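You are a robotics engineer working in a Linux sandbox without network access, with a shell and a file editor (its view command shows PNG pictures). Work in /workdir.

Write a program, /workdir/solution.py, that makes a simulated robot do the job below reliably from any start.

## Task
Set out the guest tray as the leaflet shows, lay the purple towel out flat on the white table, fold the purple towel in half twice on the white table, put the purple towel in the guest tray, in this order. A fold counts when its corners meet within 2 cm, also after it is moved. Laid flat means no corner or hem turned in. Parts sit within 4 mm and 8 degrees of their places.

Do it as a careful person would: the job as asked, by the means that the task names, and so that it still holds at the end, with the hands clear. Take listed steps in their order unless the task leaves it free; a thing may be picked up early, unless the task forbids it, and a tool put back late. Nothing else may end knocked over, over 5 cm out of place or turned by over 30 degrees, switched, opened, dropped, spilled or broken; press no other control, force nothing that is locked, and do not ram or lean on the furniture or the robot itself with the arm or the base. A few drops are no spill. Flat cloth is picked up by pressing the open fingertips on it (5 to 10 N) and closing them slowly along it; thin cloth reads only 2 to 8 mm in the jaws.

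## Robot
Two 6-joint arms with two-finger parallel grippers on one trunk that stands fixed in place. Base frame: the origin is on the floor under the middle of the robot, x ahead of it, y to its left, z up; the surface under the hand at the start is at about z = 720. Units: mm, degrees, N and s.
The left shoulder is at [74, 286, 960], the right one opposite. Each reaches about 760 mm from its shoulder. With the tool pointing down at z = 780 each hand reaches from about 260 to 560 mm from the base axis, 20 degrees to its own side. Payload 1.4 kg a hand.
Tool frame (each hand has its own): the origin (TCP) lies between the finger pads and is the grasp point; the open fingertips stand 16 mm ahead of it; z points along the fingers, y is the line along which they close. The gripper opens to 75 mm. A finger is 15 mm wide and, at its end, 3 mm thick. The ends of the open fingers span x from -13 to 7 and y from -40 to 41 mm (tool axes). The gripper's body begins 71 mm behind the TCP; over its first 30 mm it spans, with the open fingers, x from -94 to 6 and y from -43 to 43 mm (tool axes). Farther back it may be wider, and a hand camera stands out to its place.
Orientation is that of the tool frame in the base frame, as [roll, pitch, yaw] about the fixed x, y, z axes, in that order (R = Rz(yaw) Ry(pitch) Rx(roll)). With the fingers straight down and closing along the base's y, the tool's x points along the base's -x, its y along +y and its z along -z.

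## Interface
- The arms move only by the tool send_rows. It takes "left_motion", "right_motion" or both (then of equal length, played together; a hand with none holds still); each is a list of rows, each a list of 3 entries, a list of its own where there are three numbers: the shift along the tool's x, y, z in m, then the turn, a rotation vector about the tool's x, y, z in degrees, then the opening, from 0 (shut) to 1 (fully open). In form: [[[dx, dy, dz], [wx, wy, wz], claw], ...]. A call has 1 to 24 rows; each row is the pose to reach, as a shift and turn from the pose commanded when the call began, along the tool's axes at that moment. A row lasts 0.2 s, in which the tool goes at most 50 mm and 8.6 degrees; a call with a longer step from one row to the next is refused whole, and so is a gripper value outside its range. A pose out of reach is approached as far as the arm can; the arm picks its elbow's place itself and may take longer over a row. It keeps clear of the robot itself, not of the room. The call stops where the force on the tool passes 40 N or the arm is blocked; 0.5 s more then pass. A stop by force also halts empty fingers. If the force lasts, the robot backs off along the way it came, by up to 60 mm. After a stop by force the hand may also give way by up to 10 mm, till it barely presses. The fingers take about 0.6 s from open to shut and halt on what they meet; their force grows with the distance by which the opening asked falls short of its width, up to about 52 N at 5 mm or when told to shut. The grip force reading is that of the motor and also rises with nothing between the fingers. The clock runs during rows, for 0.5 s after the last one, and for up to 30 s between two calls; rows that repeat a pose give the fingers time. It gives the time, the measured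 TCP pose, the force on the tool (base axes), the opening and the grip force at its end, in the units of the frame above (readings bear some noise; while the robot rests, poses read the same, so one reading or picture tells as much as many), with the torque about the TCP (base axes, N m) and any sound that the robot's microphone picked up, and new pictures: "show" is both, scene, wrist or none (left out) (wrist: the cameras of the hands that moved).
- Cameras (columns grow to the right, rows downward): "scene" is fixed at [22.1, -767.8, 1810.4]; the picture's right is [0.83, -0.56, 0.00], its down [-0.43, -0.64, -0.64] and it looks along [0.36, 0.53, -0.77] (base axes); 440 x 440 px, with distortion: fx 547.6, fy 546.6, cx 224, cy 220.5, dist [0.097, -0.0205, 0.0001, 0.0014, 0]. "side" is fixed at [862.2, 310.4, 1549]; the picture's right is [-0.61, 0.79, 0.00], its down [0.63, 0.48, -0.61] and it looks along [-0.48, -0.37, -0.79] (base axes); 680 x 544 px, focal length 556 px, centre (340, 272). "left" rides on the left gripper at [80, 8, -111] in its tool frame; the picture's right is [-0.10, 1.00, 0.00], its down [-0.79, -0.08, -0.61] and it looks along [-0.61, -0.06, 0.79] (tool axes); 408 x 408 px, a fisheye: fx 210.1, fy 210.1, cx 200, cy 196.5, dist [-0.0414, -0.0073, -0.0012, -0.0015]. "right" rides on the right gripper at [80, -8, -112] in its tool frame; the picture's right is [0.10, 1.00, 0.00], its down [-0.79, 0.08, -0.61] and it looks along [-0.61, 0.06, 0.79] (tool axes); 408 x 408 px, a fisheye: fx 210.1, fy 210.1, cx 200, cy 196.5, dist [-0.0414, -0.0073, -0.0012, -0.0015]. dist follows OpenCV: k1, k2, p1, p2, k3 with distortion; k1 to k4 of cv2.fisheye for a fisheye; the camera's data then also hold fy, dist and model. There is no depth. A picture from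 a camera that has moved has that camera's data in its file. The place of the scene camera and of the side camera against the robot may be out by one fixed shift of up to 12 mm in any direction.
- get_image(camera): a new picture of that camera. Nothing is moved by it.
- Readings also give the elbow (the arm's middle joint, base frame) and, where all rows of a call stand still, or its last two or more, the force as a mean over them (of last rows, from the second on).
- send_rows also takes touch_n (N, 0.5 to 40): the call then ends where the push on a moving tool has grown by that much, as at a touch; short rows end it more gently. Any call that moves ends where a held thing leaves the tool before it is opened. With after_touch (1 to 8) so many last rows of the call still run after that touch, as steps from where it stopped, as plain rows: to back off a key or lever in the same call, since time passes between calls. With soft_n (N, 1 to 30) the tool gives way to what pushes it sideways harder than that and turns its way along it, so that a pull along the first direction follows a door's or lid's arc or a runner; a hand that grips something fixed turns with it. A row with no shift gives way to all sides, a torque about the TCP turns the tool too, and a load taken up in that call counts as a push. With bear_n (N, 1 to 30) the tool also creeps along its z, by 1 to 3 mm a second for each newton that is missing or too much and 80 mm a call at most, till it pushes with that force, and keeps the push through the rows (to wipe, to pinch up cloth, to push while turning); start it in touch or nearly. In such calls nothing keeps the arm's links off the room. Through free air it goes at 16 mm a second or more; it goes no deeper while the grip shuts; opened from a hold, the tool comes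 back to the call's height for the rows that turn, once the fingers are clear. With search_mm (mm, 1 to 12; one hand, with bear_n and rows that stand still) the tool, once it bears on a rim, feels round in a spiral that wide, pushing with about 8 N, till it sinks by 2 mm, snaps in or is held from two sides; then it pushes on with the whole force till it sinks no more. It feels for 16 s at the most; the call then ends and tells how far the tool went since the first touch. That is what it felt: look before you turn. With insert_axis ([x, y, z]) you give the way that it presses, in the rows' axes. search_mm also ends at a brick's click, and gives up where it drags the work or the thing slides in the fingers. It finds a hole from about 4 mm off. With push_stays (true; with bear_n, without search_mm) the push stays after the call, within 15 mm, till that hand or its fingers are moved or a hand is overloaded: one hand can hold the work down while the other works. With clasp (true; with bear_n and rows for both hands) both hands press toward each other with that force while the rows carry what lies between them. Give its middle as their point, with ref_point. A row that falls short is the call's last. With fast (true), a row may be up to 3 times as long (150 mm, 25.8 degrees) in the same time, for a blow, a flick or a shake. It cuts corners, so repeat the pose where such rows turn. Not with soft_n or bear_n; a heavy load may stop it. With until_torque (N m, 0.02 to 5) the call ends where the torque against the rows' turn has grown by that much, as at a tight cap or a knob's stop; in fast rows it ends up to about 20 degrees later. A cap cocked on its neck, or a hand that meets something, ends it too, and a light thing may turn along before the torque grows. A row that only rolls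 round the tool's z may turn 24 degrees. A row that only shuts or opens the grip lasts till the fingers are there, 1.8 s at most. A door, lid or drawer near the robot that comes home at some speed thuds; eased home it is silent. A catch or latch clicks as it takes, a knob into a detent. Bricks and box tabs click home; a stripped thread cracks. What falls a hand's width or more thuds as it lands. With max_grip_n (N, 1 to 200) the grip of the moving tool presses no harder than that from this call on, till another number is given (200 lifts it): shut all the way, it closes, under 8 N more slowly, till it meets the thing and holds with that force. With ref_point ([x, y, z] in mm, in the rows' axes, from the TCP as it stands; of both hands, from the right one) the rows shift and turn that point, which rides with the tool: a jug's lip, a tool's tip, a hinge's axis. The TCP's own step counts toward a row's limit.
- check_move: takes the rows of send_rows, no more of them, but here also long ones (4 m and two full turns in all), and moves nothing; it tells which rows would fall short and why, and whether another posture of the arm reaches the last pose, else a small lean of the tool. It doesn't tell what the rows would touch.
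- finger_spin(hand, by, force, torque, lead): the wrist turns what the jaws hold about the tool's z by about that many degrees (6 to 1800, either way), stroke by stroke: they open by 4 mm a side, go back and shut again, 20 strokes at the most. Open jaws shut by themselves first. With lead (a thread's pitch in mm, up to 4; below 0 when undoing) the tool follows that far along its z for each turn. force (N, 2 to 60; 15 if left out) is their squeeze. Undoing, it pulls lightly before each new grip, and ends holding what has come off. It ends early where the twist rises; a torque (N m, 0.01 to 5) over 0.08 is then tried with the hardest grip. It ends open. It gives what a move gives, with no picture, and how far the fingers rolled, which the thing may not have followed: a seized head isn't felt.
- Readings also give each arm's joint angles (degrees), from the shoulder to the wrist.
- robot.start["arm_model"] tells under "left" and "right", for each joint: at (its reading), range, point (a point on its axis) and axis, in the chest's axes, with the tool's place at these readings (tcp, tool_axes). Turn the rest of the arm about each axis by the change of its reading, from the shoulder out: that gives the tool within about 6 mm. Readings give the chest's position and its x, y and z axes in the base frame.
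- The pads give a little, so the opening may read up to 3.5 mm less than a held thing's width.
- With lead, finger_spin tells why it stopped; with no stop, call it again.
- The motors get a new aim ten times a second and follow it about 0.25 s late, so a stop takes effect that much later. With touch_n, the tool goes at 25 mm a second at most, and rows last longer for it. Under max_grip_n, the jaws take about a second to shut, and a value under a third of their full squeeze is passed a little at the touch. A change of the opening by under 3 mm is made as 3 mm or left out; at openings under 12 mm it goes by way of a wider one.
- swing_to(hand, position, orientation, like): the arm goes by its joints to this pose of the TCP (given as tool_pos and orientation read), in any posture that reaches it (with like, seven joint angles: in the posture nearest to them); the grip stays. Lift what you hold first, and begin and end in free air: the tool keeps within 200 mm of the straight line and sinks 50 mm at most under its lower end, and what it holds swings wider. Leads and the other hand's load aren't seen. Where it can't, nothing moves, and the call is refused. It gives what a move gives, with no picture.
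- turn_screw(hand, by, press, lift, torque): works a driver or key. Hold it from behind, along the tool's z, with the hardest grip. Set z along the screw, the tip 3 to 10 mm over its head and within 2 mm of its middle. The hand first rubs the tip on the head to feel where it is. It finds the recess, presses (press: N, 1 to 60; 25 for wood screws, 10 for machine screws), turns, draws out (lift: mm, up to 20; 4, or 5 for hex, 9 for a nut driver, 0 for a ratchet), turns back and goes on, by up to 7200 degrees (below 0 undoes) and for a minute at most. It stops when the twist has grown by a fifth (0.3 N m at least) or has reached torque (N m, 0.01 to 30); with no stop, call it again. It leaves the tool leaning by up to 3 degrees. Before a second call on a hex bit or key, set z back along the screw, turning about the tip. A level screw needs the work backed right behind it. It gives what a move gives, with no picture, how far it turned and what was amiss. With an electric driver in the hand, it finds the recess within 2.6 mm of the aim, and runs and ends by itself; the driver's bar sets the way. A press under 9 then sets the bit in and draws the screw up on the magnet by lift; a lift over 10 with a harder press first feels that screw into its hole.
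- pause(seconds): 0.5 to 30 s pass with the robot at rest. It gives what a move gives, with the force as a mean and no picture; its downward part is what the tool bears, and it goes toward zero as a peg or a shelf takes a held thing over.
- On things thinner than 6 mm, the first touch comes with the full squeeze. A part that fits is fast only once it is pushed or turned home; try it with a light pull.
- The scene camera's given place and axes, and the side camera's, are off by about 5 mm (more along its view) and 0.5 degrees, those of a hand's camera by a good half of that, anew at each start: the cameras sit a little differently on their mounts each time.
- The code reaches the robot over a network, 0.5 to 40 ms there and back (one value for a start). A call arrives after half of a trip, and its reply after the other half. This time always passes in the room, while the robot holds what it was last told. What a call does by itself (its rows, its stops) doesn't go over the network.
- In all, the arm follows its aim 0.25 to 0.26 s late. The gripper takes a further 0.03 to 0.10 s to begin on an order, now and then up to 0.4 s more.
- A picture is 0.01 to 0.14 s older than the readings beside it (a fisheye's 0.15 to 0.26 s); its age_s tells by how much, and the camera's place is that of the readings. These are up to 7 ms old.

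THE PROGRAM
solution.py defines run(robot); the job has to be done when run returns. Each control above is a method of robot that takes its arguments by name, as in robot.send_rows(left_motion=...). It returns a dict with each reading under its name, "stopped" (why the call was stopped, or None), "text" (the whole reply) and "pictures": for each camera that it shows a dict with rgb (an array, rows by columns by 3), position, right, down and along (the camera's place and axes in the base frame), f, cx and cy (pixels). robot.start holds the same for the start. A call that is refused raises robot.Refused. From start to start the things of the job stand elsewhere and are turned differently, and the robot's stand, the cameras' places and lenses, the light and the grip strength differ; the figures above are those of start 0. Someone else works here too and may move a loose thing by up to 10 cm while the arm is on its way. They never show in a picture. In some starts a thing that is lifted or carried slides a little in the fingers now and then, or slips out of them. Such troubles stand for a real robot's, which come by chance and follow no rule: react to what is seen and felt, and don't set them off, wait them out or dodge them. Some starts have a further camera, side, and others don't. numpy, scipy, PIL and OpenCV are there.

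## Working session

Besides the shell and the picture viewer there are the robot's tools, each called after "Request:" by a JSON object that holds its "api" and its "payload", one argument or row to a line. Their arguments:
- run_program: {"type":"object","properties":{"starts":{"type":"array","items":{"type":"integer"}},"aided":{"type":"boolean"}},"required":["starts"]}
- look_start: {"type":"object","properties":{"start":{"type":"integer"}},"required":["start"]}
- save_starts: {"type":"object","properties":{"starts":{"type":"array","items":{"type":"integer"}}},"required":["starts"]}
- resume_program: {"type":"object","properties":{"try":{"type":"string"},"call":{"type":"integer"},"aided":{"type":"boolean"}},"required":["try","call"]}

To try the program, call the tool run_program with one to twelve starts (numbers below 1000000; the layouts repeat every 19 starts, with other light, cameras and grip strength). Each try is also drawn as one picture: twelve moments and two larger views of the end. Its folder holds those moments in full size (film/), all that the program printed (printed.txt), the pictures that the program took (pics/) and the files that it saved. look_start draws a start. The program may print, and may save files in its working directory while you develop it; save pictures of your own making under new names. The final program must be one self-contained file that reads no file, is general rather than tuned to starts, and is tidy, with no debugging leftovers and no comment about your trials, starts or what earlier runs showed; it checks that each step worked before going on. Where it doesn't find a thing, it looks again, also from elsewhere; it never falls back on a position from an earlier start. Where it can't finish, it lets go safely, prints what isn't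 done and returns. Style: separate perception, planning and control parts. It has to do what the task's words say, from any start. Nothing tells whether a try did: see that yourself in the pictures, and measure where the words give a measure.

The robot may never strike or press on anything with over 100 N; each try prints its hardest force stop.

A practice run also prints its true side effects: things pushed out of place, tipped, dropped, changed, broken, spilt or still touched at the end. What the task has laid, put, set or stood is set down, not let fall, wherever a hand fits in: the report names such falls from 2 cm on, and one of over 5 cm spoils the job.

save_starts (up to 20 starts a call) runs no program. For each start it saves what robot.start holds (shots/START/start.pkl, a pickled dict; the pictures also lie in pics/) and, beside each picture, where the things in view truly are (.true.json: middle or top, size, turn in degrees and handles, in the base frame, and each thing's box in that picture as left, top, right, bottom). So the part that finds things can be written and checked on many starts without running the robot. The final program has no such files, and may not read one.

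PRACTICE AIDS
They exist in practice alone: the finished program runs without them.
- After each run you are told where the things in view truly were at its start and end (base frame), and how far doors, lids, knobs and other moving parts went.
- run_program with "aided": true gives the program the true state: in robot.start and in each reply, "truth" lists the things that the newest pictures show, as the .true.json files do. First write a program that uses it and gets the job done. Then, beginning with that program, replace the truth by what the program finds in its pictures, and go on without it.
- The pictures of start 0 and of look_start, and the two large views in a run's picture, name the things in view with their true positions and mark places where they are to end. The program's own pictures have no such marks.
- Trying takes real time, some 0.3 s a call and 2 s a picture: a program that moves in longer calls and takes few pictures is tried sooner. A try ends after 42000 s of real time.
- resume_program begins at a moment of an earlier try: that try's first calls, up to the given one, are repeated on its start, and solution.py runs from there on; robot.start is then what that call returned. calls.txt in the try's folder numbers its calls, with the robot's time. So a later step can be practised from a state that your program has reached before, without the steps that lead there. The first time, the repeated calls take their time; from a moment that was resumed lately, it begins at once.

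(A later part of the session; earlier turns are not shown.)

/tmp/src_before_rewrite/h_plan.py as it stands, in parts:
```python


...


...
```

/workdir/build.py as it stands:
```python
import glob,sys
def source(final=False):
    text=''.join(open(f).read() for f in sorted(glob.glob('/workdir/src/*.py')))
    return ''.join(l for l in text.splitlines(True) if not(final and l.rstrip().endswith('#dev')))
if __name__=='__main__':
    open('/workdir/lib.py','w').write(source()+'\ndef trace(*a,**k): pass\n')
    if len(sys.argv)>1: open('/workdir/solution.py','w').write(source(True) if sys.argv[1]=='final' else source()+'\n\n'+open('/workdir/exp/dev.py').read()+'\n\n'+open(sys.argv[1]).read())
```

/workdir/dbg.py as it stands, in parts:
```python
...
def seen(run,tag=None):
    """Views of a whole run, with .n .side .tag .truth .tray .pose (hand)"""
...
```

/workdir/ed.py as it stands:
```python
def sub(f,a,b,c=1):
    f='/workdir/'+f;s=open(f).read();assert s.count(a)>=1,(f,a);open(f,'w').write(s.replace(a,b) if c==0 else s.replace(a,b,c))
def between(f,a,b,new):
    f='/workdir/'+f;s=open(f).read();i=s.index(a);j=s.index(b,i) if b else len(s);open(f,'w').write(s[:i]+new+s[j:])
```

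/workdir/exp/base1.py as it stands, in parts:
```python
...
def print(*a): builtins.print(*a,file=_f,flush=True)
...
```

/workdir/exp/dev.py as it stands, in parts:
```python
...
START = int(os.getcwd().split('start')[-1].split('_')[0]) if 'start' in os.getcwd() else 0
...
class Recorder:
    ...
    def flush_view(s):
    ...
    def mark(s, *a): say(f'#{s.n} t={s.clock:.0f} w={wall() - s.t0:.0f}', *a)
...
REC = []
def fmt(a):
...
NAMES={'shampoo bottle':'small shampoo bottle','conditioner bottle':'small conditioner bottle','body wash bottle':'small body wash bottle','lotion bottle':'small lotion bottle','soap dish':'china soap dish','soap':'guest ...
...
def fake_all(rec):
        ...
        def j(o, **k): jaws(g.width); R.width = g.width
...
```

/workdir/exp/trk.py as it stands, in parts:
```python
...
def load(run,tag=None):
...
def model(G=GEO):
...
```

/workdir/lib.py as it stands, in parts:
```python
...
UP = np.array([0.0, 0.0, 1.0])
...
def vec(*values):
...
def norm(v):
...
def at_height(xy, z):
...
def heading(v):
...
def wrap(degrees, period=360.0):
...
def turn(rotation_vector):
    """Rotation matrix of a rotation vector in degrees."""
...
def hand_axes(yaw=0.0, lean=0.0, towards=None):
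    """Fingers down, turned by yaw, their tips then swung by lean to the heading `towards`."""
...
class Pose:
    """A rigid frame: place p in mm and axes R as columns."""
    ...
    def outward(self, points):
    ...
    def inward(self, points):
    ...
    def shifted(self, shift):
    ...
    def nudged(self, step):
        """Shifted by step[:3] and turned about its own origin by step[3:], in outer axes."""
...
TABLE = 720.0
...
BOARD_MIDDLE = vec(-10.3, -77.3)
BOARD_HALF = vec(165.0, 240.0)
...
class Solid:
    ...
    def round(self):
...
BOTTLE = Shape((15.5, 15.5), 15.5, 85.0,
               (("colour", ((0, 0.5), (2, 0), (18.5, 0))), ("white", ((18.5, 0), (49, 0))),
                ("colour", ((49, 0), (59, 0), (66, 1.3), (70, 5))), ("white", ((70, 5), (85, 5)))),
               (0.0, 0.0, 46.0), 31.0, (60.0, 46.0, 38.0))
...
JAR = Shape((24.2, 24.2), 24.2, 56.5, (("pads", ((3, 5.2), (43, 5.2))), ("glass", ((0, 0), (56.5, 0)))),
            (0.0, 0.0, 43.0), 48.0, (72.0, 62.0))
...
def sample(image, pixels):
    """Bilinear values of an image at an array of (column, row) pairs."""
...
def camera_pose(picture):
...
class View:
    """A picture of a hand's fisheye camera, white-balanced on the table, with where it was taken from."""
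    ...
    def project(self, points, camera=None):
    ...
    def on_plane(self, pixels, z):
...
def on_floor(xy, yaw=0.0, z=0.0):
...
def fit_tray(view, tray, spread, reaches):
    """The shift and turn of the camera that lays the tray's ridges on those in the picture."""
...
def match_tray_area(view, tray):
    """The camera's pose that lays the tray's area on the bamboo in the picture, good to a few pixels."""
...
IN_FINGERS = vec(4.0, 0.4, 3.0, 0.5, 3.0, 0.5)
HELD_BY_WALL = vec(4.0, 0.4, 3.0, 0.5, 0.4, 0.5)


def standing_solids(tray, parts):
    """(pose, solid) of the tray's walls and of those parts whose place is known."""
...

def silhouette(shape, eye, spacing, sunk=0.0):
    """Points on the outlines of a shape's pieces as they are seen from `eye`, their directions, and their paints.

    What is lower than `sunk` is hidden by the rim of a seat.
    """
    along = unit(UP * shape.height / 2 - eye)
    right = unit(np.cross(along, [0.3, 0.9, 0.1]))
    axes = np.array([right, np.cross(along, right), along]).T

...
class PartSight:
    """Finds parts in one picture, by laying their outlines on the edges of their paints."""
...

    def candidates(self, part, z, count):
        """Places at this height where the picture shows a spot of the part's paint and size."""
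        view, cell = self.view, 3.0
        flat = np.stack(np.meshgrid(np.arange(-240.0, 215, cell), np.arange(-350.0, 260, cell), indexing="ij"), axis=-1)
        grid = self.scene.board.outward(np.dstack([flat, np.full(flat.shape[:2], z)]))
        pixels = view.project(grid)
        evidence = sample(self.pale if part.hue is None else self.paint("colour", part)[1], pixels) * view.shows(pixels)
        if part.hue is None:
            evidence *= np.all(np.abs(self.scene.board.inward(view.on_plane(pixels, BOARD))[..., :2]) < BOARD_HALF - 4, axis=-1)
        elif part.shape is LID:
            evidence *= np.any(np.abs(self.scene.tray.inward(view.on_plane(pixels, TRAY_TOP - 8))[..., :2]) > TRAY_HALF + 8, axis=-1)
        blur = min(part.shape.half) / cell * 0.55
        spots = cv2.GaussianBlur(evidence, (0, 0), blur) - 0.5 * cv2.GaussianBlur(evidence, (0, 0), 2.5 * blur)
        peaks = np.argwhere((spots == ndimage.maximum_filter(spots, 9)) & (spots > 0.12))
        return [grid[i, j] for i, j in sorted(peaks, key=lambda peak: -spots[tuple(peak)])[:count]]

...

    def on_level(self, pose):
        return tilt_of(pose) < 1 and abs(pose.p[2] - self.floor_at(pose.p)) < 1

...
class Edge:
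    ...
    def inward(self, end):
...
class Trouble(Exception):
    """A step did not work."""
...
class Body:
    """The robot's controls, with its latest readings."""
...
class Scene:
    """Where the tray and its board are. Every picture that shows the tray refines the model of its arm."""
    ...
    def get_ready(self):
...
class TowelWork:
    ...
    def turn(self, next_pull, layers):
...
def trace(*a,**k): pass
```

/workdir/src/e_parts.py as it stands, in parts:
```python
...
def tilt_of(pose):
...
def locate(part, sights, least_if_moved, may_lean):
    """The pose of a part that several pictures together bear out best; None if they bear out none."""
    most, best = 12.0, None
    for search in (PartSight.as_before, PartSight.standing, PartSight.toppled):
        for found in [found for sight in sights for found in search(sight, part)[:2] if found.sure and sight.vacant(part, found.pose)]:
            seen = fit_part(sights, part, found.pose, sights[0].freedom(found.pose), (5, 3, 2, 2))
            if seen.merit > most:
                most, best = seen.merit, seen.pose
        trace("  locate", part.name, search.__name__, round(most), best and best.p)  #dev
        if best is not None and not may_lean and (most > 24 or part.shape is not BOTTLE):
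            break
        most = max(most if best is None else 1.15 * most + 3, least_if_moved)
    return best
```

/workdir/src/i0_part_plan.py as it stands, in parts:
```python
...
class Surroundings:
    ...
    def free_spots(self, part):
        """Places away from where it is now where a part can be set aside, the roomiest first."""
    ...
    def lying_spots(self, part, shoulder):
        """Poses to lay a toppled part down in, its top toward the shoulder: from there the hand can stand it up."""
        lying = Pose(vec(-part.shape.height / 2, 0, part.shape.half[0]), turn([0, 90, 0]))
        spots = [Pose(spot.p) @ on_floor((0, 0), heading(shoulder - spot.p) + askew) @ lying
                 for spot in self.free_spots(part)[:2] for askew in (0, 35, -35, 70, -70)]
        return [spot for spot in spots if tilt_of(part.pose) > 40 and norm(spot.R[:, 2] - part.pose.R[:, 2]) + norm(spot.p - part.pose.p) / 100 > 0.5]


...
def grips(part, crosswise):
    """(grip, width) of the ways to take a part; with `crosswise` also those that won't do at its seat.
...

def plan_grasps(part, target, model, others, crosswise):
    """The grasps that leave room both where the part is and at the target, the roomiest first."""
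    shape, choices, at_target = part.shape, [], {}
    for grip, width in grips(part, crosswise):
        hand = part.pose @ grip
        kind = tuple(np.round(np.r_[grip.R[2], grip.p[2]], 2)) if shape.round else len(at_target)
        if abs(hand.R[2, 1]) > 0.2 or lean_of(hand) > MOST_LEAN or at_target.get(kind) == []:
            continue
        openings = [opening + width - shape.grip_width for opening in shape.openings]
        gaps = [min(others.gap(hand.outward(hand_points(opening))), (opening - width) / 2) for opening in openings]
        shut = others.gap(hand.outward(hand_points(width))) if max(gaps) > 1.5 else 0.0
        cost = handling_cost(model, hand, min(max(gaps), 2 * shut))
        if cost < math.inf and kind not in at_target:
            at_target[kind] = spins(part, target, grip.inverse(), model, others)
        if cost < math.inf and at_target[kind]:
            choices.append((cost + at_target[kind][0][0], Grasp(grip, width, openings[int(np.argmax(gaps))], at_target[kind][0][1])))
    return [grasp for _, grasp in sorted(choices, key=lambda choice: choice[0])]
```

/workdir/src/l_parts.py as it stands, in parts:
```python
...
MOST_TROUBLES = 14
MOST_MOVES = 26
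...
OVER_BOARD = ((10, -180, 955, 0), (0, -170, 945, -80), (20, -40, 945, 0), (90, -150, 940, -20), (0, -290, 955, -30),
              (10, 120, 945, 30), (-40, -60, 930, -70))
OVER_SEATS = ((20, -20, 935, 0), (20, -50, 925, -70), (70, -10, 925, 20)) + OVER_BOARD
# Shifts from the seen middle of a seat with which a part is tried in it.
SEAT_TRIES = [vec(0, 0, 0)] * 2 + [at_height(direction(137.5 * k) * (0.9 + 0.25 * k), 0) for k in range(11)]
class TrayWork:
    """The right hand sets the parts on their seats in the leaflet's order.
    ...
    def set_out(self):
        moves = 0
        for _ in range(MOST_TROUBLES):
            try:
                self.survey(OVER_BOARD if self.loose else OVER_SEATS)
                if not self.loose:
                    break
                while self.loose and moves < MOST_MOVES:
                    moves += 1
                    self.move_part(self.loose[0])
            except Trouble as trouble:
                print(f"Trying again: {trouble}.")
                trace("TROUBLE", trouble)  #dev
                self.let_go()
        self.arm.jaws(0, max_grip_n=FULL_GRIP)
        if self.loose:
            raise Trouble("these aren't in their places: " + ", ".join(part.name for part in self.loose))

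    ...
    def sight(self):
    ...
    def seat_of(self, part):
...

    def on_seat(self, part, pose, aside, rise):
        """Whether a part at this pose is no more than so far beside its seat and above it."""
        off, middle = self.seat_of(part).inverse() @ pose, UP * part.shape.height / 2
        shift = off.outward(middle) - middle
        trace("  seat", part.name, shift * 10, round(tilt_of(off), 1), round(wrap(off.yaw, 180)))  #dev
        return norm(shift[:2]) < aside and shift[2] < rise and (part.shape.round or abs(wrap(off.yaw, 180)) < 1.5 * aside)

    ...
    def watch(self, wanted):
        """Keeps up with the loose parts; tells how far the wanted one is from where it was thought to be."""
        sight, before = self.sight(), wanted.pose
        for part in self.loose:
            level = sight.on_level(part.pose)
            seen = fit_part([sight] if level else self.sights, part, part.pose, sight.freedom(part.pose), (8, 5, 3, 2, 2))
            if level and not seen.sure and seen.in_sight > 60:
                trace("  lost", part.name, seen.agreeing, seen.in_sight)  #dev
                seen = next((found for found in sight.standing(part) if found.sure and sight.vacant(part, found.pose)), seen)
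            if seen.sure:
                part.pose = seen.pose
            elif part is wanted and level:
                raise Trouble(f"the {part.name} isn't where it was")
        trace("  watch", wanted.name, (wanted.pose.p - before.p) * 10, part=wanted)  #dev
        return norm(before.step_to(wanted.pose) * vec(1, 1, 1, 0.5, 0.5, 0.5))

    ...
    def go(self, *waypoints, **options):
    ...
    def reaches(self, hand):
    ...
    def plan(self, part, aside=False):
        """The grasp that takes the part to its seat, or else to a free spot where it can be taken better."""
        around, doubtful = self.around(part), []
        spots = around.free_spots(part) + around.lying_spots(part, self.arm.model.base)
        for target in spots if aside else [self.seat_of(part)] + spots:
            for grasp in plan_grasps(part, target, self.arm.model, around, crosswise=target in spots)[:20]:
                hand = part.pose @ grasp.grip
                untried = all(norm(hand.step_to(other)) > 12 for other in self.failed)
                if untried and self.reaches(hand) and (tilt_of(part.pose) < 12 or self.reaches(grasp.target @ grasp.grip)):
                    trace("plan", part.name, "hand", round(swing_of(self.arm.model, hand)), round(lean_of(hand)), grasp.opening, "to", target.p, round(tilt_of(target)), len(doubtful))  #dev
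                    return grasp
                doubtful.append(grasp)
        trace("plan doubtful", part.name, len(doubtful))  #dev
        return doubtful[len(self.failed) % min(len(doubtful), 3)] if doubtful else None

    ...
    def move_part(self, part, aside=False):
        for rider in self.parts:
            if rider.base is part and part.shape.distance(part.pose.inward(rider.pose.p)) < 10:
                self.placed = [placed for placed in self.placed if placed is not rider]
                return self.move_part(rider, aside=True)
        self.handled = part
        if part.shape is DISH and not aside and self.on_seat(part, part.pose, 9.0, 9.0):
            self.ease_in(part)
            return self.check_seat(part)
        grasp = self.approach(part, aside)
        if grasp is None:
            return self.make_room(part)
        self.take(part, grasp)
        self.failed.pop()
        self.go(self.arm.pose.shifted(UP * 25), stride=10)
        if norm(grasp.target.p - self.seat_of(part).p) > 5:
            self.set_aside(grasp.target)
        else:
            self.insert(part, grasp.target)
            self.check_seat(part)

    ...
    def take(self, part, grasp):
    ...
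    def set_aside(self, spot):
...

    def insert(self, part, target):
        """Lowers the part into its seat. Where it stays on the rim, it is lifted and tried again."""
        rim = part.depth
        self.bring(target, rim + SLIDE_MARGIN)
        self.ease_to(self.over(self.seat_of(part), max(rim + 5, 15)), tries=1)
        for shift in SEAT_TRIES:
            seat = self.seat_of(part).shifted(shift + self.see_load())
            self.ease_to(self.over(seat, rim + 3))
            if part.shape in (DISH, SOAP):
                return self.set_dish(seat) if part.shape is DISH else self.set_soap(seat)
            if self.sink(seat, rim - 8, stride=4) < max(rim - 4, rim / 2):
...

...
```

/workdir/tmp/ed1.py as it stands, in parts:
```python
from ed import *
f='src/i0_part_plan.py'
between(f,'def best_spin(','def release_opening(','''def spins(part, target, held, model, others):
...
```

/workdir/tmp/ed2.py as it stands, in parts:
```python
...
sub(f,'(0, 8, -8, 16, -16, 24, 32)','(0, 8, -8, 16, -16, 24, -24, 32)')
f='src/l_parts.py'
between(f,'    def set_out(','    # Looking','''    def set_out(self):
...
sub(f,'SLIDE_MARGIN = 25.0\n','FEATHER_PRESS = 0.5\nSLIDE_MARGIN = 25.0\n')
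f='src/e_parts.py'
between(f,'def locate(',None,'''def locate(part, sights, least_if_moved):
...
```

View /workdir/tmp/a.png

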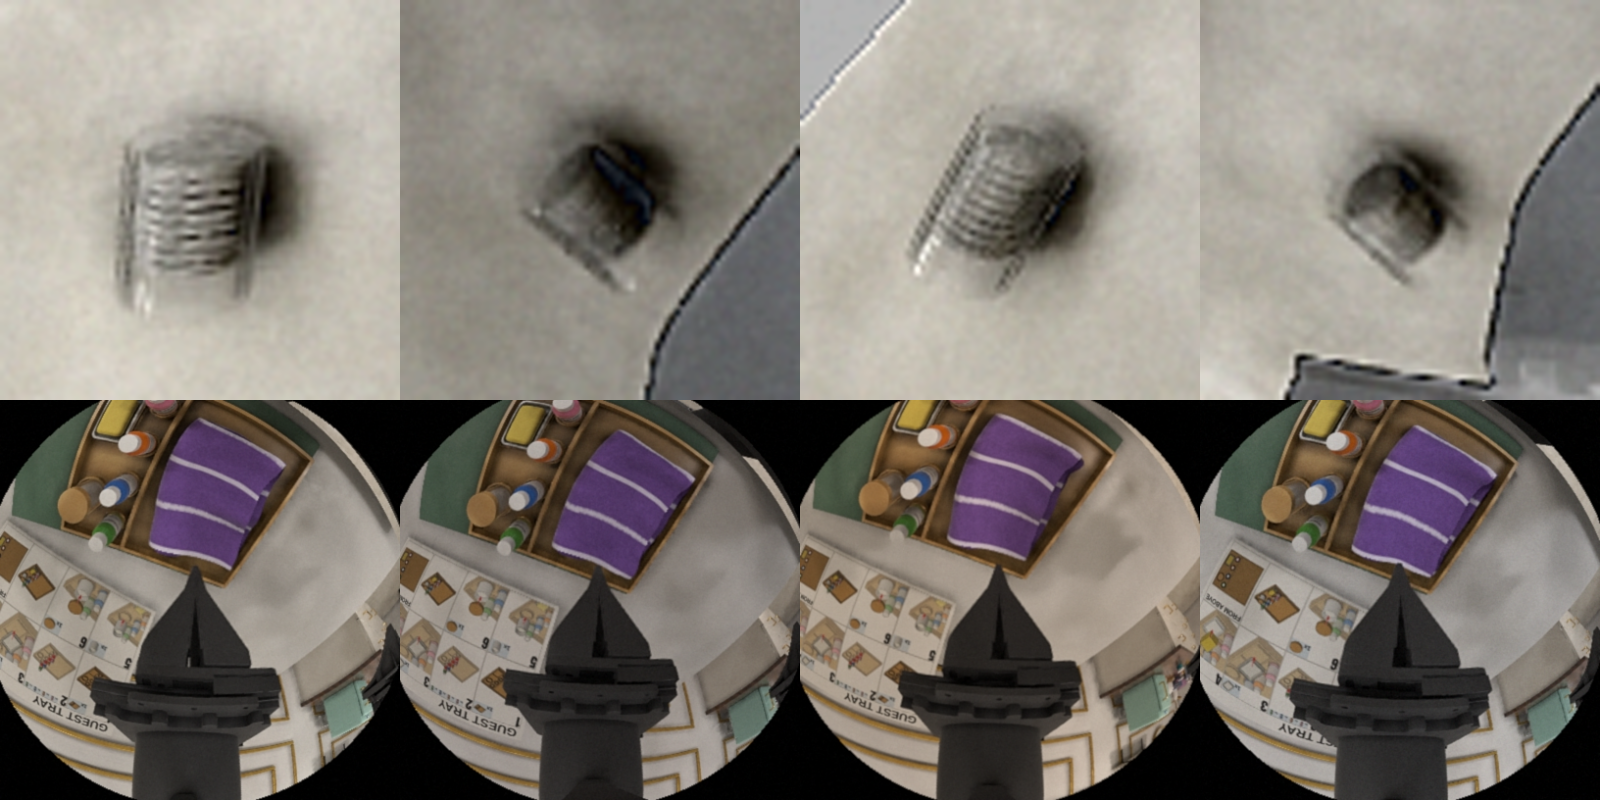

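```bash
cd /workdir; for s in 248 254 263; do grep -E "plan shampoo|variant|TOWEL|DONE|plan jar|plan lid" runs/054_start$s/out.txt | cut -c1-42 | tr '\n' ';'; echo; done; grep -h "TROUBLE\|  lost" runs/0{45,51,52,53,54}_start*/out.txt | cut -d' ' -f4- | sed 's/[0-9]\+//g' | cut -c1-70 | sort | uniq -c | sort -rn | head -30; cat exp/e40.py; cat exp/e26.py | head -50
```

```text
#23 t=37 w=184 plan shampoo bottle hand -1;#193 t=334 w=1310 plan jar hand -26 0 72.0;#219 t=374 w=1462 plan lid hand 60 0 62.0 ;#250 t=435 w=1663 variant 46.2;#276 t=475 w=1866 TOWEL FLAT [[664, 98, 72;#316 t=525 w=2193 TOWEL FOLD1 [[510, 99, 7;#336 t=558 w=2456 TOWEL TURNED [[305, 78, ;#360 t=594 w=2753 TOWEL FOLD2 [[470, 124, ;#384 t=632 w=3085 TOWEL STACKED [[448, 269;#409 t=672 w=3614 TOWEL END [[442, 3, 757];#416 t=684 w=3651 DONE;
#23 t=38 w=203 plan shampoo bottle hand 14;#182 t=315 w=1285 plan jar hand -16 0 72.0;#206 t=352 w=1430 plan lid hand 61 0 62.0 ;#234 t=406 w=1612 variant 101.4;#271 t=460 w=1888 TOWEL FLAT [[693, 156, 7;#307 t=506 w=2195 TOWEL FOLD1 [[520, 159, ;#327 t=539 w=2434 TOWEL TURNED [[303, 132,;#351 t=573 w=2730 TOWEL FOLD2 [[483, 172, ;#375 t=611 w=3017 TOWEL STACKED [[458, 325;#400 t=650 w=3508 TOWEL END [[443, 69, 759;#413 t=700 w=3673 DONE;
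#23 t=37 w=194 plan shampoo bottle hand 0 ;#180 t=320 w=1288 plan jar hand -17 0 72.0;#207 t=358 w=1438 plan lid hand 49 8 62.0 ;#246 t=427 w=1663 variant 101.0;#283 t=481 w=1921 TOWEL FLAT [[664, 149, 7;#319 t=528 w=2240 TOWEL FOLD1 [[515, 154, ;#340 t=563 w=2505 TOWEL TURNED [[308, 133,;#365 t=600 w=2822 TOWEL FOLD2 [[483, 176, ;#397 t=651 w=3240 TOWEL STACKED [[463, 303;#423 t=692 w=3780 TOWEL END [[452, 56, 757;#430 t=704 w=3818 DONE;
    121   lost jar  
     10   lost soap  
      7   lost soap dish  
      4 TROUBLE the soap dish doesn't sit in its place
      4 TROUBLE the shampoo bottle doesn't go into its place
      4 TROUBLE a move of the right hand ended early (something is in its way)
      3 TROUBLE the jar isn't where it was
      3 TROUBLE a move of the right hand ended early (stopped in row  (right h
      2 TROUBLE the lid doesn't go into its place
      1 TROUBLE these aren't found: jar
      1 TROUBLE the soap isn't where it was
      1 TROUBLE the soap isn't seen to sit in its place
      1 TROUBLE the soap has slipped out of the fingers
      1 TROUBLE the soap doesn't sit in its place
      1 TROUBLE the soap dish isn't where it was
      1 TROUBLE the soap dish isn't seen in its place
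      1 TROUBLE the shampoo bottle isn't seen to sit in its place
      1 TROUBLE the lotion bottle isn't seen to sit in its place
      1 TROUBLE the lotion bottle has slipped out of the fingers
      1 TROUBLE the fingers met something at the soap dish
      1 TROUBLE the fingers met something at the soap
      1 TROUBLE the conditioner bottle doesn't go into its place
      1 TROUBLE the body wash bottle has slipped out of the fingers
      1   lost lid  
import glob
def towel_only(robot):
    rec = Recorder(robot); REC[:] = [rec]; rec.fake = getattr(type(robot), 'fake', False)
    if rec.fake: fake_all(rec)
    body = Body(rec); scene = Scene(body); towel = TowelWork(body, scene); scene.get_ready()
    old = sorted(glob.glob(f'/workdir/runs/045_start{START}/state*.pkl'), key=lambda f: int(f.split('state')[-1][:-4]))
    if old and not rec.fake:
        S = pickle.load(open(old[0], 'rb')); m = body.right.model; say('inject', len(m.sightings), len(S['right'][6]), scene.first.p - S['tray'][0], scene.tray.p - scene.first.p)
        m.sightings = S['right'][6]; m.shift_sightings(scene.tray.p - S['tray'][0])
    return rec, body, scene, towel
def finish(rec, towel, *steps):
    try:
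        for step in steps: step()
    except (Trouble, rec.Refused) as t: rec.mark('STOPPED', t); towel.let_go()
    rec.mark('DONE'); rec.flush_view()
def experiment(robot):
    rec, body, scene, towel = towel_only(robot)
    finish(rec, towel, towel.lay_flat, towel.fold_twice, towel.put_in_tray)
MOST_TROUBLES=8
def fake_parts(rec,w,scene):
    def true(p):
        t=rec.truth[NAMES[p.name]];return on_floor(t['centre'],t['yaw']+90,t['foot_top_z'][0])
    for p in w.parts: p.pose=true(p)
    globals()['locate']=lambda p,*s:p.pose
    globals()['fit_part']=lambda s,p,pose,*a:Sighting(pose,100,100,.5)
    w.on_seat=lambda *a:True
    R=w.arm;jaws=R.jaws;take=w.take
    def t(p,g):
        def j(o,**k): jaws(g.width);R.width=g.width
        R.jaws=j;take(p,g);R.jaws=jaws
    w.take=t
def drops(rec,w,which):
    """lets these parts fall once, somewhere on their way"""
    rng=np.random.default_rng(START);travel=w.travel;todo=[w.parts[k] for k in which]
    def t(goal,opening=None):
        if w.load in todo:
            todo.remove(w.load);rows=in_steps([w.arm.pose],[[p] for p in w.way_to(goal)],30,7);n=rng.integers(1,len(rows)+1)
            way=[r[0] for r in rows[:n]];w.go(*way[:-3]) if len(way)>3 else None
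            w.arm.aim.opening=min(w.arm.width+20,75);w.arm.move(*way[-3:],dwell=2);name,w.load=w.load.name,None;w.arm.picture()
            raise Trouble(f'DROPPED {name} at {n}/{len(rows)}')
        travel(goal,opening)
    w.travel=t;survey=w.survey
    def s(v):
        try: survey(v)
        finally:
            for p in w.loose:
                q=rec.truth[NAMES[p.name]]
                if q['tilt']>2 or p.pose is None or norm(p.pose.outward(UP*p.shape.height/2)-q['centre'])>5: rec.mark('FOUND',p.name,q['centre'],'tilt',q['tilt'],p.pose and (p.pose.outward(UP*p.shape.height/2)-q['centre'],round(tilt_of(p.pose))))
    w.survey=s
def experiment(robot):
    rec,body,scene,L,R=begin(robot,('right',))
    w=TrayWork(body,scene)
    if rec.fake: fake_parts(rec,w,scene)
    else: keep_tags(rec,scene);drops(rec,w,[START%4,(START+2)%4,4+(START//2)%4])
    w.set_out();rec.mark('DONE')
```

```bash
cd /workdir; cat > t165.py <<'E'
import glob,pickle,numpy as np,re
def stream(fn):
    f=open(fn,'rb')
    while True:
        try: yield pickle.load(f)
        except Exception: return
for d in sorted(glob.glob('runs/05[1-4]_start*')+glob.glob('runs/045_start*')):
    last={};o=[]
    for n,(name,kw,res) in enumerate(stream(d+'/log.pkl')):
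        hand=np.array(res.get('right_tool_pos',last.get('_h',[0,0,0])));last['_h']=hand
        if res.get('stopped') and 'left the tool' in res['stopped'] and n<260: o.append(f'slip#{n} z{hand[2]:.0f}');last['_slip']=n
        for t in res.get('truth',[]):
            if 'centre' not in t or 'towel' in t['name'] and n>230: continue
            c=np.array(t['centre']);k=t['name']
            if k in last:
                c0,n0=last[k];dist=np.linalg.norm(c-c0)
                if dist>8 and (n-last.get('_slip',-99)<12 or np.linalg.norm(hand-c)>90 and np.linalg.norm(hand-c0)>90) and 'towel' not in k: o.append(f"{k.split()[-2][:5]}.{k.split()[-1][:3]}#{n}:{c0.astype(int).tolist()}>{c.astype(int).tolist()} tilt{t.get('tilt')}".replace(', ',','))
            last[k]=(c,n)
    if o: print(d[5:],*o[:4])
E
timeout 500 python t165.py | cut -c1-300
```

```text
051_start191 slip#83 z866 wash.bot#83:[342,-202,885]>[375,-222,756] tilt80
052_start217 soap.dis#185:[344,-459,834]>[417,-536,728] tilt180 guest.soa#194:[435,-390,921]>[431,-425,739] tilt180
053_start239 shamp.bot#309:[450,-227,776]>[439,-234,776] tilt0 condi.bot#309:[386,-228,776]>[376,-242,776] tilt0 guest.tra#309:[354,-167,741]>[336,-186,741] tilt0
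054_start251 slip#243 z854 lotio.bot#243:[413,-365,791]>[162,-232,739] tilt103
054_start261 slip#177 z869 guest.soa#177:[258,-442,763]>[259,-443,739] tilt0
```

```bash
cd /workdir; cat src/h_plan.py; cat dbg.py | head -60; cat runs/055_start283/pics/242_right.json; cat dry.py | head -70
```

```text
# =============================================================================
# Planning: hand poses
# =============================================================================


def least_lean(model, pose_at, most=50.0):
    """The pose_at(lean) with the least lean that the arm reaches with room to spare, or else the roomiest."""
    rooms = []
    for lean in np.arange(0.0, most + 1, 5.0):
        rooms.append(model.room(pose_at(lean)))
        if rooms[-1] > 5:
            low, high = max(lean - 5, 0), lean
            while high - low > 1:
                middle = (low + high) / 2
                low, high = (low, middle) if model.room(pose_at(middle)) > 5 else (middle, high)
            return pose_at(high)
    return pose_at(5.0 * np.argmax(rooms))


def lean_of(pose):
    return math.degrees(math.acos(min(-pose.R[2, 2], 1.0)))


def leaning_out(model, point, axes, lean):
    """These axes with the fingers swung away from the arm's shoulder."""
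    outward = direction(heading(point - model.base))
    return turn(vec(outward[1], -outward[0], 0) * lean) @ axes


def in_reach(model, point, yaw, lean=0.0):
    """The hand at this point, leaning outward as far as the arm needs."""
    point = np.array(point, float)
    return least_lean(model, lambda more: Pose(point, leaning_out(model, point, hand_axes(yaw, lean), more)))


def on_tips(point, axes):
    return Pose(point - axes[:, 2] * FINGERTIP + UP * 6 * abs(axes[2, 0]), axes)


def tilting(tilt):
    """Raises the finger toward `tilt`, by turning the hand so many degrees as that vector is long."""
    return turn((tilt[1], -tilt[0], 0))


def tips_at(model, point, yaw, lean=0.0, tilt=(0.0, 0.0)):
    """The hand with its fingertips at this point, leaning outward as far as the arm needs."""
    return least_lean(model, lambda more: on_tips(point, leaning_out(model, point, tilting(tilt) @ hand_axes(yaw, lean), more)))


def tips_level_at(model, point, yaw, lean=0.0, tilt=(0.0, 0.0)):
    """The hand with its fingertips at this point: to reach it, it leans only about the line of closing."""
    sense = 1 if abs(wrap(heading(point - model.base) - yaw)) < 90 else -1
    return least_lean(model, lambda more: on_tips(point, tilting(tilt) @ hand_axes(yaw, lean + sense * more)), 40.0)
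from lib import *
import pickle,glob
from tools_mont import mont
np.set_printoptions(precision=1,suppress=True,linewidth=220)
def logs(run):
    f=open(glob.glob(f'/workdir/runs/{run}/log.pkl')[0],'rb');out=[]
    while True:
        try: out.append(pickle.load(f))
        except Exception: return out
        for p in out[-1][2].get('pictures',{}).values():
            if np.ndim(p['rgb'])==1: p['rgb']=cv2.imdecode(p['rgb'],1)
class Done(Exception): pass
class Replay:
    Refused=Done
    def __init__(s,run): s.log=logs(run);s.start=s.log[0][2];s.n=0
    def __getattr__(s,name):
        def call(**kw):
            s.n+=1
            if s.n>=len(s.log) or s.log[s.n][0]!=name: raise Done(f'{s.n} {name}')
            return s.log[s.n][2]
        return call
def draw(view,points=None,sc=2,col=(0,255,255),im=None,px=None):
    if im is None: im=cv2.resize(np.clip(view.rgb[...,::-1],0,255).astype(np.uint8),None,fx=sc,fy=sc,interpolation=cv2.INTER_CUBIC)
    if points is not None: px=view.project(np.array(points))
    if px is not None:
        for u in px.reshape(-1,2): cv2.circle(im,(int((u[0]+.5)*sc),int((u[1]+.5)*sc)),1,col,-1)
    return im
def views(run):
    """[(n, side, View, true corners, hand pose)] of a run that began with begin()"""
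    import os
    fn=f'/workdir/tmp/v_{run}.pkl';log=logs(run)
    rp=Replay(run);body=Body(rp);scene=Scene(body);truth={}
    def tr(res):
        for t in res.get('truth',[]): truth[t['name']]=t
    tr(log[0][2])
    if os.path.exists(fn): saved=pickle.load(open(fn,'rb'))
    else:
        if truth: scene.tray=on_floor(truth['bamboo guest tray']['centre']);scene.board=scene.tray@on_floor(BOARD_MIDDLE)
        for n,(name,kw,res) in enumerate(log[:17]):
            if name=='get_image' and kw['camera'] in('left','right'):
                rp.n=n-1;scene.sight_tray(getattr(body,kw['camera']))
            elif n and 'clock' in res and 'left_tool_pos' in res: body.take(res)
        saved={a.side:(a.model.errors,a.mount.p,a.mount.R) for a in(body.left,body.right)};pickle.dump(saved,open(fn,'wb'))
    for a in(body.left,body.right): a.model.errors=saved[a.side][0];a.mount=Pose(*saved[a.side][1:])
    out=[]
    for n,(name,kw,res) in enumerate(log):
        tr(res)
        if 'left_joint angles' in res and name!='get_image': body.take(res)
        if n>8 and name=='get_image' and kw['camera'] in('left','right'):
            a=getattr(body,kw['camera']);rp.n=n-1
            out.append((n,a.side,a.picture(),np.array(truth['purple towel']['own_corners']) if truth else None,a.pose))
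    return out
def topdown(v,x0,x1,y0,y1,z=724,res=1.0):
    X,Y=np.meshgrid(np.arange(x1,x0,-res),np.arange(y1,y0,-res),indexing='ij');px=v.project(np.stack([X,Y,X*0+z],-1))
    im=np.clip(sample(v.rgb,px),0,255)*(0.3+0.7*v.shows(px))[...,None]
    return np.ascontiguousarray(im[...,::-1].astype(np.uint8)),(lambda p:(int((y1-p[1])/res),int((x1-p[0])/res)))
NAMES={'shampoo bottle':'small shampoo bottle','conditioner bottle':'small conditioner bottle','body wash bottle':'small body wash bottle','lotion bottle':'small lotion bottle','soap dish':'china soap dish','soap':'guest soap','jar':'cotton pad jar','lid':'wooden jar lid'}
def shots(run,tags=None,names=None):
    """views of a parts run with .tag .name .truth .n .tray"""
    log=logs(run);T=pickle.load(open(f'/workdir/runs/{run}/tags.pkl','rb'));out=[];W=[]
{"position": [260.8, -542.2, 1059.0], "right": [0.4094, 0.9123, -0.0137], "down": [0.667, -0.2891, 0.6867], "along": [0.6225, -0.2903, -0.7269], "f": 210.1, "cx": 200.0, "cy": 196.5, "fy": 210.1, "dist": [-0.0414, -0.0073, -0.0012, -0.0015], "model": "fisheye", "age_s": 0.204}"""kinematic dry run: python dry.py start [start...]"""
import sys,os,json,glob,pickle,runpy
from lib import *
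from t96 import dists
class Refused(Exception): pass
class Fake:
    Refused=Refused;fake=True
    def __init__(s,k):
        s.start=pickle.load(open(f'/workdir/shots/{k%19}/start.pkl','rb'));T={}
        for f in glob.glob(f'/workdir/shots/{k%19}/pics/*.true.json'):
            for t in json.load(open(f))['things']: T[t['name']]=t
        s.start['truth']=list(T.values());s.start['stopped']=None;s.r={k:v for k,v in s.start.items() if k!='truth'};s.m={h:ArmModel(s.start,h) for h in('left','right')}
    def send_rows(s,**kw):
        r=dict(s.r);n=0;Q={h:[s.m[h].joints_of(r,h)] for h in s.m}
        for h in s.m:
            rows=kw.get(h+'_motion')
            if not rows: continue
            n=len(rows);assert n<=24
            p0=read_pose(r,h);last=Pose();q=s.m[h].joints_of(r,h)
            for d,w,g in rows:
                P=Pose(np.array(d)*1000,turn(w));st=last.step_to(P);assert norm(st[:3])<50 and norm(st[3:])<8.6,st;last=P
                qq=q;q=s.m[h].solve(p0@P,q,s.m[h].chain);assert q is not None,(h,qq,(p0@P).p,d);lim=s.m[h].limits
                Q[h].append(q)
                if (q<lim[:,0]+2).any() or (q>lim[:,1]-2).any(): s.limit(h,q,(p0@P).p)
            P=p0@P;r[h+'_tool_pos']=P.p;r[h+'_orientation']=Rotation.from_matrix(P.R).as_euler('xyz',degrees=True);r[h+'_joint angles']=np.insert(q,2,0);r[h+'_gripper_width']=max(g*75,15.)
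        d=min(dists(s.m,Q['left'][min(k,len(Q['left'])-1)],Q['right'][min(k,len(Q['right'])-1)])[0]+(k,) for k in range(0,n+1,2))
        if d[0]<128 and d[1:3]!=('body','body') and os.environ.get('NEAR'): print('   NEAR',round(r['clock']),d,np.round(r['left_tool_pos']),np.round(r['right_tool_pos']))
        r['clock']+=n*.2+.5;s.r=r;return r
    def limit(s,h,q,p):
        if s.r['clock']!=getattr(s,'lc',-1) and getattr(s,'nl',0)<3: print('   LIMIT',round(s.r['clock']),h,q.round(),p.round());s.nl=getattr(s,'nl',0)+1
        s.lc=s.r['clock']
    def check_move(s,**kw): return {'text':''}
    def pause(s,seconds): return s.r
    def get_image(s,camera): return {'pictures':{camera:s.start['pictures'][camera]}}
for k in map(int,sys.argv[1:]):
    d=f'/workdir/tmp/dry_start{k}';os.makedirs(d,exist_ok=True);os.chdir(d);print('=====',k)
    runpy.run_path('/workdir/solution.py')['run'](Fake(k))
```

```bash
cd /workdir; python - <<'E'
from ed import *
f='src/e_parts.py'
sub(f,'''HELD_BY_WALL = vec(4.0, 0.4, 3.0, 0.5, 0.4, 0.5)
''','''HELD_BY_WALL = vec(4.0, 0.4, 3.0, 0.5, 0.4, 0.5)
# In the board's frame: how far to the right a dropped part is looked for, and where the table ends toward the robot.
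ROLLED_Y, TABLE_EDGE_X = -680.0, -190.0
''')
sub(f,'''def silhouette(shape''','''def lying(shape, middle, way):
    """The pose of a round part that lies on its side, with its middle there and its top toward the heading `way`."""
    return Pose(middle, turn([0, 0, way]) @ turn([0, 90, 0])) @ Pose(UP * -shape.height / 2)


def silhouette(shape''')
sub(f,'''        flat = np.stack(np.meshgrid(np.arange(-240.0, 215, cell), np.arange(-350.0, 260, cell), indexing="ij"), axis=-1)
        grid = self.scene.board.outward(np.dstack([flat, np.full(flat.shape[:2], z)]))
        pixels''','''        grid = self.board_grid((-240.0, 215.0), (ROLLED_Y if part.shape is BOTTLE else -350.0, 260.0), z, cell)
        pixels''')
sub(f,'''    def candidates(self, part, z, count):''','''    def board_grid(self, xs, ys, z, cell):
        flat = np.stack(np.meshgrid(np.arange(*xs, cell), np.arange(*ys, cell), indexing="ij"), axis=-1)
        return self.scene.board.outward(np.dstack([flat, np.full(flat.shape[:2], z)]))

    def candidates(self, part, z, count):''')
sub(f,'''    def on_level(self, pose):''','''    def stray_jar(self, way=0.0):
        """The jar on the bare table beside the board, its axis as near to the heading `way` as may be; None if it isn't there.

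        Its outline is too faint there to be fitted. It is told by its fine lines, and lies across those of its pads.
        """
        view, cell = self.view, 1.0
        grid = self.board_grid((TABLE_EDGE_X, 165.0), (ROLLED_Y, -BOARD_HALF[1]), TABLE + JAR.half[0], cell)
        pixels = view.project(grid)
        bare = sample(cv2.erode(self.pale * (1 - view.hidden), np.ones((7, 7))), pixels) > 0.9
        bare &= self.scene.board.inward(view.on_plane(pixels, TABLE))[..., 0] > TABLE_EDGE_X + 12
        if bare.sum() < 5000:
            return None
        fine = sample(cv2.GaussianBlur(view.grey, (0, 0), 0.8) - cv2.GaussianBlur(view.grey, (0, 0), 1.8), pixels) * bare
        lines = np.abs(fine) > max(5 * np.median(np.abs(fine[bare])), 1.5)
        density = cv2.GaussianBlur(lines.astype(np.float32), (0, 0), 16 / cell)
        middle = grid[np.unravel_index(density.argmax(), density.shape)]
        trace("  stray", round(float(density.max()) * 100), middle)  #dev
        if density.max() < 0.15:
            return None
        for _ in range(3):
            own = grid[lines & (np.linalg.norm(grid - middle, axis=-1) < 44)]
            middle = np.percentile(own, (2, 98), axis=0).mean(axis=0)
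        along_x, along_y = np.gradient(fine)
        slopes = (along_x + 1j * along_y)[np.linalg.norm(grid - middle, axis=-1) < 14] ** 2
        trace("  stripes", middle, round(abs(slopes.sum()) / np.abs(slopes).sum() * 100), round(np.angle(slopes.sum(), deg=True) / 2))  #dev
        if abs(slopes.sum()) > 0.4 * np.abs(slopes).sum():
            way += wrap(self.scene.board.yaw + np.angle(slopes.sum(), deg=True) / 2 - way, 180)
        return lying(JAR, middle, way)

    def on_level(self, pose):''')
E
python build.py; cat > t166.py <<'E'
import lib,json,sys
from lib import *
np.set_printoptions(precision=1,suppress=True)
lib.trace=lambda *a,**k:print(*a,end=';')
class S: pass
sc=S();sc.tray=on_floor((355,-212));sc.board=sc.tray@on_floor(BOARD_MIDDLE)
d='runs/055_start283/pics/';W=[]
mount=Pose((80,-8,-112),np.array([[.1,1,0],[-.79,.08,-.61],[-.61,.06,.79]]).T)
for n in (17,20,22,25,214,217,232,234,237,239,242,244,247,251,253):
    try: j=json.load(open(d+f'{n:03d}_right.json'))
    except Exception: continue
    j['rgb']=cv2.imread(d+f'{n:03d}_right.png')[...,::-1];v=View(j,camera_pose(j),mount,0 if n>230 else 75,W);v.camera=match_tray_area(v,sc.tray)
    for r in((12,9,7,5,3,2),(4,3,2,2)): f=fit_tray(v,sc.tray,vec(60,60,60,10,10,10),r);v.camera=v.camera.nudged(f.values)
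    print(n,f.agreeing,end=' ');p=PartSight(v,sc,[]).stray_jar();print(p and (p.outward(UP*28),round(heading(p.R[:,2]))))
E
time python t166.py
```

```text
17 278 None
20 76 None
22 323   stray 50 [ 328.7 -530.3  744.2];  stripes [ 342.7 -549.   744.2] 63 -16;(array([ 342.5, -549. ,  744.2]), -16)
25 310   stray 22 [ 339.7 -530.3  744.2];  stripes [ 345.2 -544.2  744.2] 68 85;(array([ 345.2, -544.4,  744.2]), 85)
214 187   stray 48 [ 341.7 -530.3  744.2];  stripes [ 346.2 -544.8  744.2] 53 30;(array([ 346. , -544.9,  744.2]), 30)
217 96   stray 48 [ 362.7 -590.3  744.2];  stripes [ 361.7 -589.3  744.2] 29 -11;(array([ 361.4, -589.3,  744.2]), 0)
232 213   stray 58 [ 279.7 -727.3  744.2];  stripes [ 282.7 -717.4  744.2] 14 -7;(array([ 282.4, -717.4,  744.2]), 0)
234 129   stray 49 [ 283.7 -708.3  744.2];  stripes [ 284.2 -693.3  744.2] 31 -5;(array([ 283.9, -693.3,  744.2]), 0)
237 226   stray 30 [ 302.7 -654.3  744.2];  stripes [ 302.7 -661.7  744.2] 49 46;(array([ 302.5, -661.9,  744.2]), 46)
239 150   stray 58 [ 295.7 -679.3  744.2];  stripes [ 293.7 -686.   744.2] 67 52;(array([ 293.5, -686.2,  744.2]), 52)
242 63   stray 27 [ 168.7 -815.3  744.2];  stripes [ 175.8 -824.7  744.2] 49 5;(array([ 175.6, -824.8,  744.2]), 5)
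244 232 None
247 194   stray 32 [ 274.7 -669.3  744.2];  stripes [ 274.1 -665.3  744.2] 49 54;(array([ 273.9, -665.5,  744.2]), 54)
251 206   stray 62 [ 276.7 -722.3  744.2];  stripes [ 282.2 -714.3  744.2] 34 41;(array([ 281.9, -714.3,  744.2]), 0)
253 132   stray 51 [ 283.7 -709.3  744.2];  stripes [ 282.2 -695.3  744.2] 30 38;(array([ 281.9, -695.3,  744.2]), 0)
real	0m6.506s
user	0m5.271s
sys	0m0.352s
```

```bash
cd /workdir; python - <<'E'
from ed import *
f='src/e_parts.py'
sub(f,'''def silhouette(shape''','''def astray(part, pose, board):
    """Whether this is the jar, and the pose is on the table beside the board."""
    return part.shape is JAR and board.inward(pose.outward(UP * JAR.height / 2))[1] < -BOARD_HALF[1] - 5


def silhouette(shape''')
sub(f,'''    most, best = 12.0, None
    for search''','''    most, best, board = 12.0, None, sights[0].scene.board
    for search''')
sub(f,'''            if seen.merit > most:
''','''            if seen.merit > most and not astray(part, seen.pose, board):
''')
sub(f,'''        most = max(most if best is None else 1.15 * most + 3, least_if_moved)
    return best
''','''        most = max(most if best is None else 1.15 * most + 3, least_if_moved)
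    if best is None and part.shape is JAR and board.inward(sights[-1].view.camera.p)[1] < -BOARD_HALF[1] - 40:
        return sights[-1].stray_jar()
    return best
''')
f='src/i0_part_plan.py'
sub(f,'''        lying = Pose(vec(-part.shape.height / 2, 0, part.shape.half[0]), turn([0, 90, 0]))
        spots = [Pose(spot.p) @ on_floor((0, 0), heading(shoulder - spot.p) + askew) @ lying
''','''        spots = [lying(part.shape, spot.p + UP * part.shape.half[0], heading(shoulder - spot.p) + askew)
''')
sub(f,'''def plan_grasps(part, target, model, others, crosswise):
    """The grasps that leave room both where the part is and at the target, the roomiest first."""
    shape, choices, at_target = part.shape, [], {}
    for grip, width in grips(part, crosswise):
''','''def middle_grips(shape):
    """(grip, width) across the middle of a lying part: they hold whichever of its ends is the top."""
    return [(Pose(UP * shape.height / 2, hand_axes(yaw, lean)), shape.grip_width)
            for lean in (90, 75, 105, 60, 120) for yaw in (0.0, 180.0)]


def plan_grasps(part, ways, target, model, others):
    """Those of these ways to take it that leave room both where the part is and at the target, the roomiest first."""
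    shape, choices, at_target = part.shape, [], {}
    for grip, width in ways:
''')
f='src/l_parts.py'
sub(f,'''              (10, 120, 945, 30), (-40, -60, 930, -70))
''','''              (10, 120, 945, 30), (-40, -60, 930, -70))
OVER_TABLE = ((0, -380, 930, -20), (-50, -470, 930, -45), (40, -430, 930, 10))
''')
sub(f,"self.survey(OVER_BOARD if self.loose else OVER_SEATS)","self.survey(OVER_BOARD + OVER_TABLE if self.loose else OVER_SEATS)")
sub(f,'''    def on_seat(self, part, pose, aside, rise):''','''    def astray(self, part):
        return astray(part, part.pose, self.scene.board)

    def on_seat(self, part, pose, aside, rise):''')
sub(f,'''        for part in self.loose:
            level = sight.on_level(part.pose)
''','''        if self.astray(wanted):
            pose = sight.stray_jar(heading(before.R[:, 2]))
            if pose is None:
                raise Trouble(f"the {wanted.name} isn't where it was")
            wanted.pose = pose
        for part in [part for part in self.loose if not self.astray(part)]:
            level = sight.on_level(part.pose)
''')
sub(f,'''        around, doubtful = self.around(part), []
        spots = around.free_spots(part) + around.lying_spots(part, self.arm.model.base)
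        for target in spots if aside else [self.seat_of(part)] + spots:
            for grasp in plan_grasps(part, target, self.arm.model, around, crosswise=target in spots)[:20]:
''','''        around, stray, doubtful = self.around(part), self.astray(part), []
        spots = ([] if stray else around.free_spots(part)) + around.lying_spots(part, self.arm.model.base)
        for target in spots if aside or stray else [self.seat_of(part)] + spots:
            ways = middle_grips(part.shape) if stray else grips(part, crosswise=target in spots)
            for grasp in plan_grasps(part, ways, target, self.arm.model, around)[:20]:
''')
sub(f,'''        self.take(part, grasp)
        self.failed.pop()
        self.go(self.arm.pose.shifted(UP * 25), stride=10)
        if norm(grasp.target.p - self.seat_of(part).p) > 5:
            self.set_aside(grasp.target)
''','''        self.take(part, grasp)
        self.failed.pop()
        self.go(self.arm.pose.shifted(UP * 25), stride=10)
        if self.astray(part):
            self.fetch(part, grasp.target)
        elif norm(grasp.target.p - self.seat_of(part).p) > 5:
            self.set_aside(grasp.target)
''')
sub(f,'''    def insert(self, part, target):''','''    def fetch(self, part, spot):
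        """Only once a stray jar is back on the board can it be seen which way up it is."""
        self.set_aside(spot)
        part.pose = None
        self.survey(OVER_BOARD)

    def insert(self, part, target):''')
E
cat > exp/e44.py <<'E'
def force_stray(rec, w, part, kind, rng):
    """puts the part on the table beside the board, and forgets where"""
    plan, kept = w.plan, []
    def forced(p, aside=False):
        if p is not part: return plan(p, aside)
        around = w.around(p)
        for _ in range(60):
            if not kept:
                xy = w.scene.board.outward((rng.uniform(-110, 60), rng.uniform(*{'lie': (-470, -275), 'stand': (-340, -275)}[kind]), 0))
                kept.append(on_floor(xy, 0, TABLE) if kind == 'stand' else lying(p.shape, at_height(xy, TABLE + p.shape.half[0]), rng.uniform(0, 360)))
            ways = [(Pose(UP * z, hand_axes(yaw, lean)), p.shape.grip_width) for z in (43, 50) for lean in (0, 45, -45, 55, -55, 35, -35) for yaw in range(0, 360, 15)]
            for g in plan_grasps(p, ways, kept[0], w.arm.model, around)[:3]:
                if w.reaches(p.pose @ g.grip) and w.reaches(g.target @ g.grip): return g
            kept.clear()
        raise Trouble('no way to force')
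    w.plan = forced
    try: w.move_part(part, aside=True)
    finally: w.plan = plan
    rec.mark('FORCED', part.name, kind, w.scene.board.inward(kept[0].outward(UP * part.shape.height / 2)), round(heading(kept[0].R[:, 2])))
    part.pose = None
def report(rec, part, tag):
    q = rec.truth[NAMES[part.name]]; rec.mark(tag, part.name, np.round(q['centre']), 'tilt', q['tilt'], 'yaw', round(q['yaw']), 'est', part.pose and (fmt(part.pose.outward(UP * part.shape.height / 2) - q['centre']), round(tilt_of(part.pose)), round(heading(part.pose.R[:, 2]))))
class Placed(Exception): pass
def experiment(robot):
    rec = Recorder(robot); REC[:] = [rec]; rec.fake = getattr(type(robot), 'fake', False)
    if rec.fake: fake_all(rec)
    body = Body(rec); scene = Scene(body); scene.get_ready(); w = TrayWork(body, scene); rng = np.random.default_rng(START)
    part = w.parts[START % 4] if START % 6 == 5 else w.parts[6]; w.parts.remove(part); w.parts.insert(0, part)
    survey, check = w.survey, w.check_seat
    def s(v):
        try: survey(v)
        finally: report(rec, part, 'SURVEY')
    def c(p):
        check(p); report(rec, part, 'PLACED'); raise Placed
    w.survey, w.check_seat = s, c
    globals().update(MOST_TROUBLES=4, MOST_MOVES=7)
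    try:
        w.survey(OVER_BOARD); force_stray(rec, w, part, 'stand' if START % 6 == 2 else 'lie', rng); w.set_out()
    except Placed: pass
    except Trouble as t: rec.mark('STOPPED', t)
    rec.mark('DONE'); rec.flush_view()
E
python build.py exp/e44.py; timeout 280 python dry.py 0 3 5 2 | grep -E "=====|CRASH|TROUBLE|STOPPED|DONE|FORCED|plan|PLACED" | cut -c1-250
```

```text
===== 0
#30 t=52 w=9 FORCED jar lie [  -6.9 -327.7  744.2] -164
#35 t=60 w=15 plan jar hand 0 0 72.0 to [469,-226,734] 0 0
#53 t=81 w=18 PLACED jar [ 387. -403.  756.] tilt 0 yaw -90 est ('[81,177,2]', 0, -3)
#53 t=81 w=18 DONE
===== 3
#30 t=53 w=6 FORCED jar lie [ -11.  -451.6  744.2] 156
#35 t=62 w=10 plan jar hand -30 0 72.0 to [419,-376,734] 0 0
#57 t=85 w=11 PLACED jar [ 308. -548.  756.] tilt 0 yaw 90 est ('[110,172,2]', 0, 3)
#57 t=85 w=11 DONE
===== 5
#12 t=30 w=79 STOPPED no way to force
#12 t=30 w=79 DONE
===== 2
#27 t=49 w=11 FORCED jar stand [ -65.5 -320.6  748.2] 0
#32 t=57 w=16 plan jar hand 22 0 72.0 to [419,-276,734] 0 0
#54 t=82 w=19 PLACED jar [ 354. -460.  756.] tilt 0 yaw -68 est ('[64,184,2]', 0, -11)
#54 t=82 w=19 DONE
```

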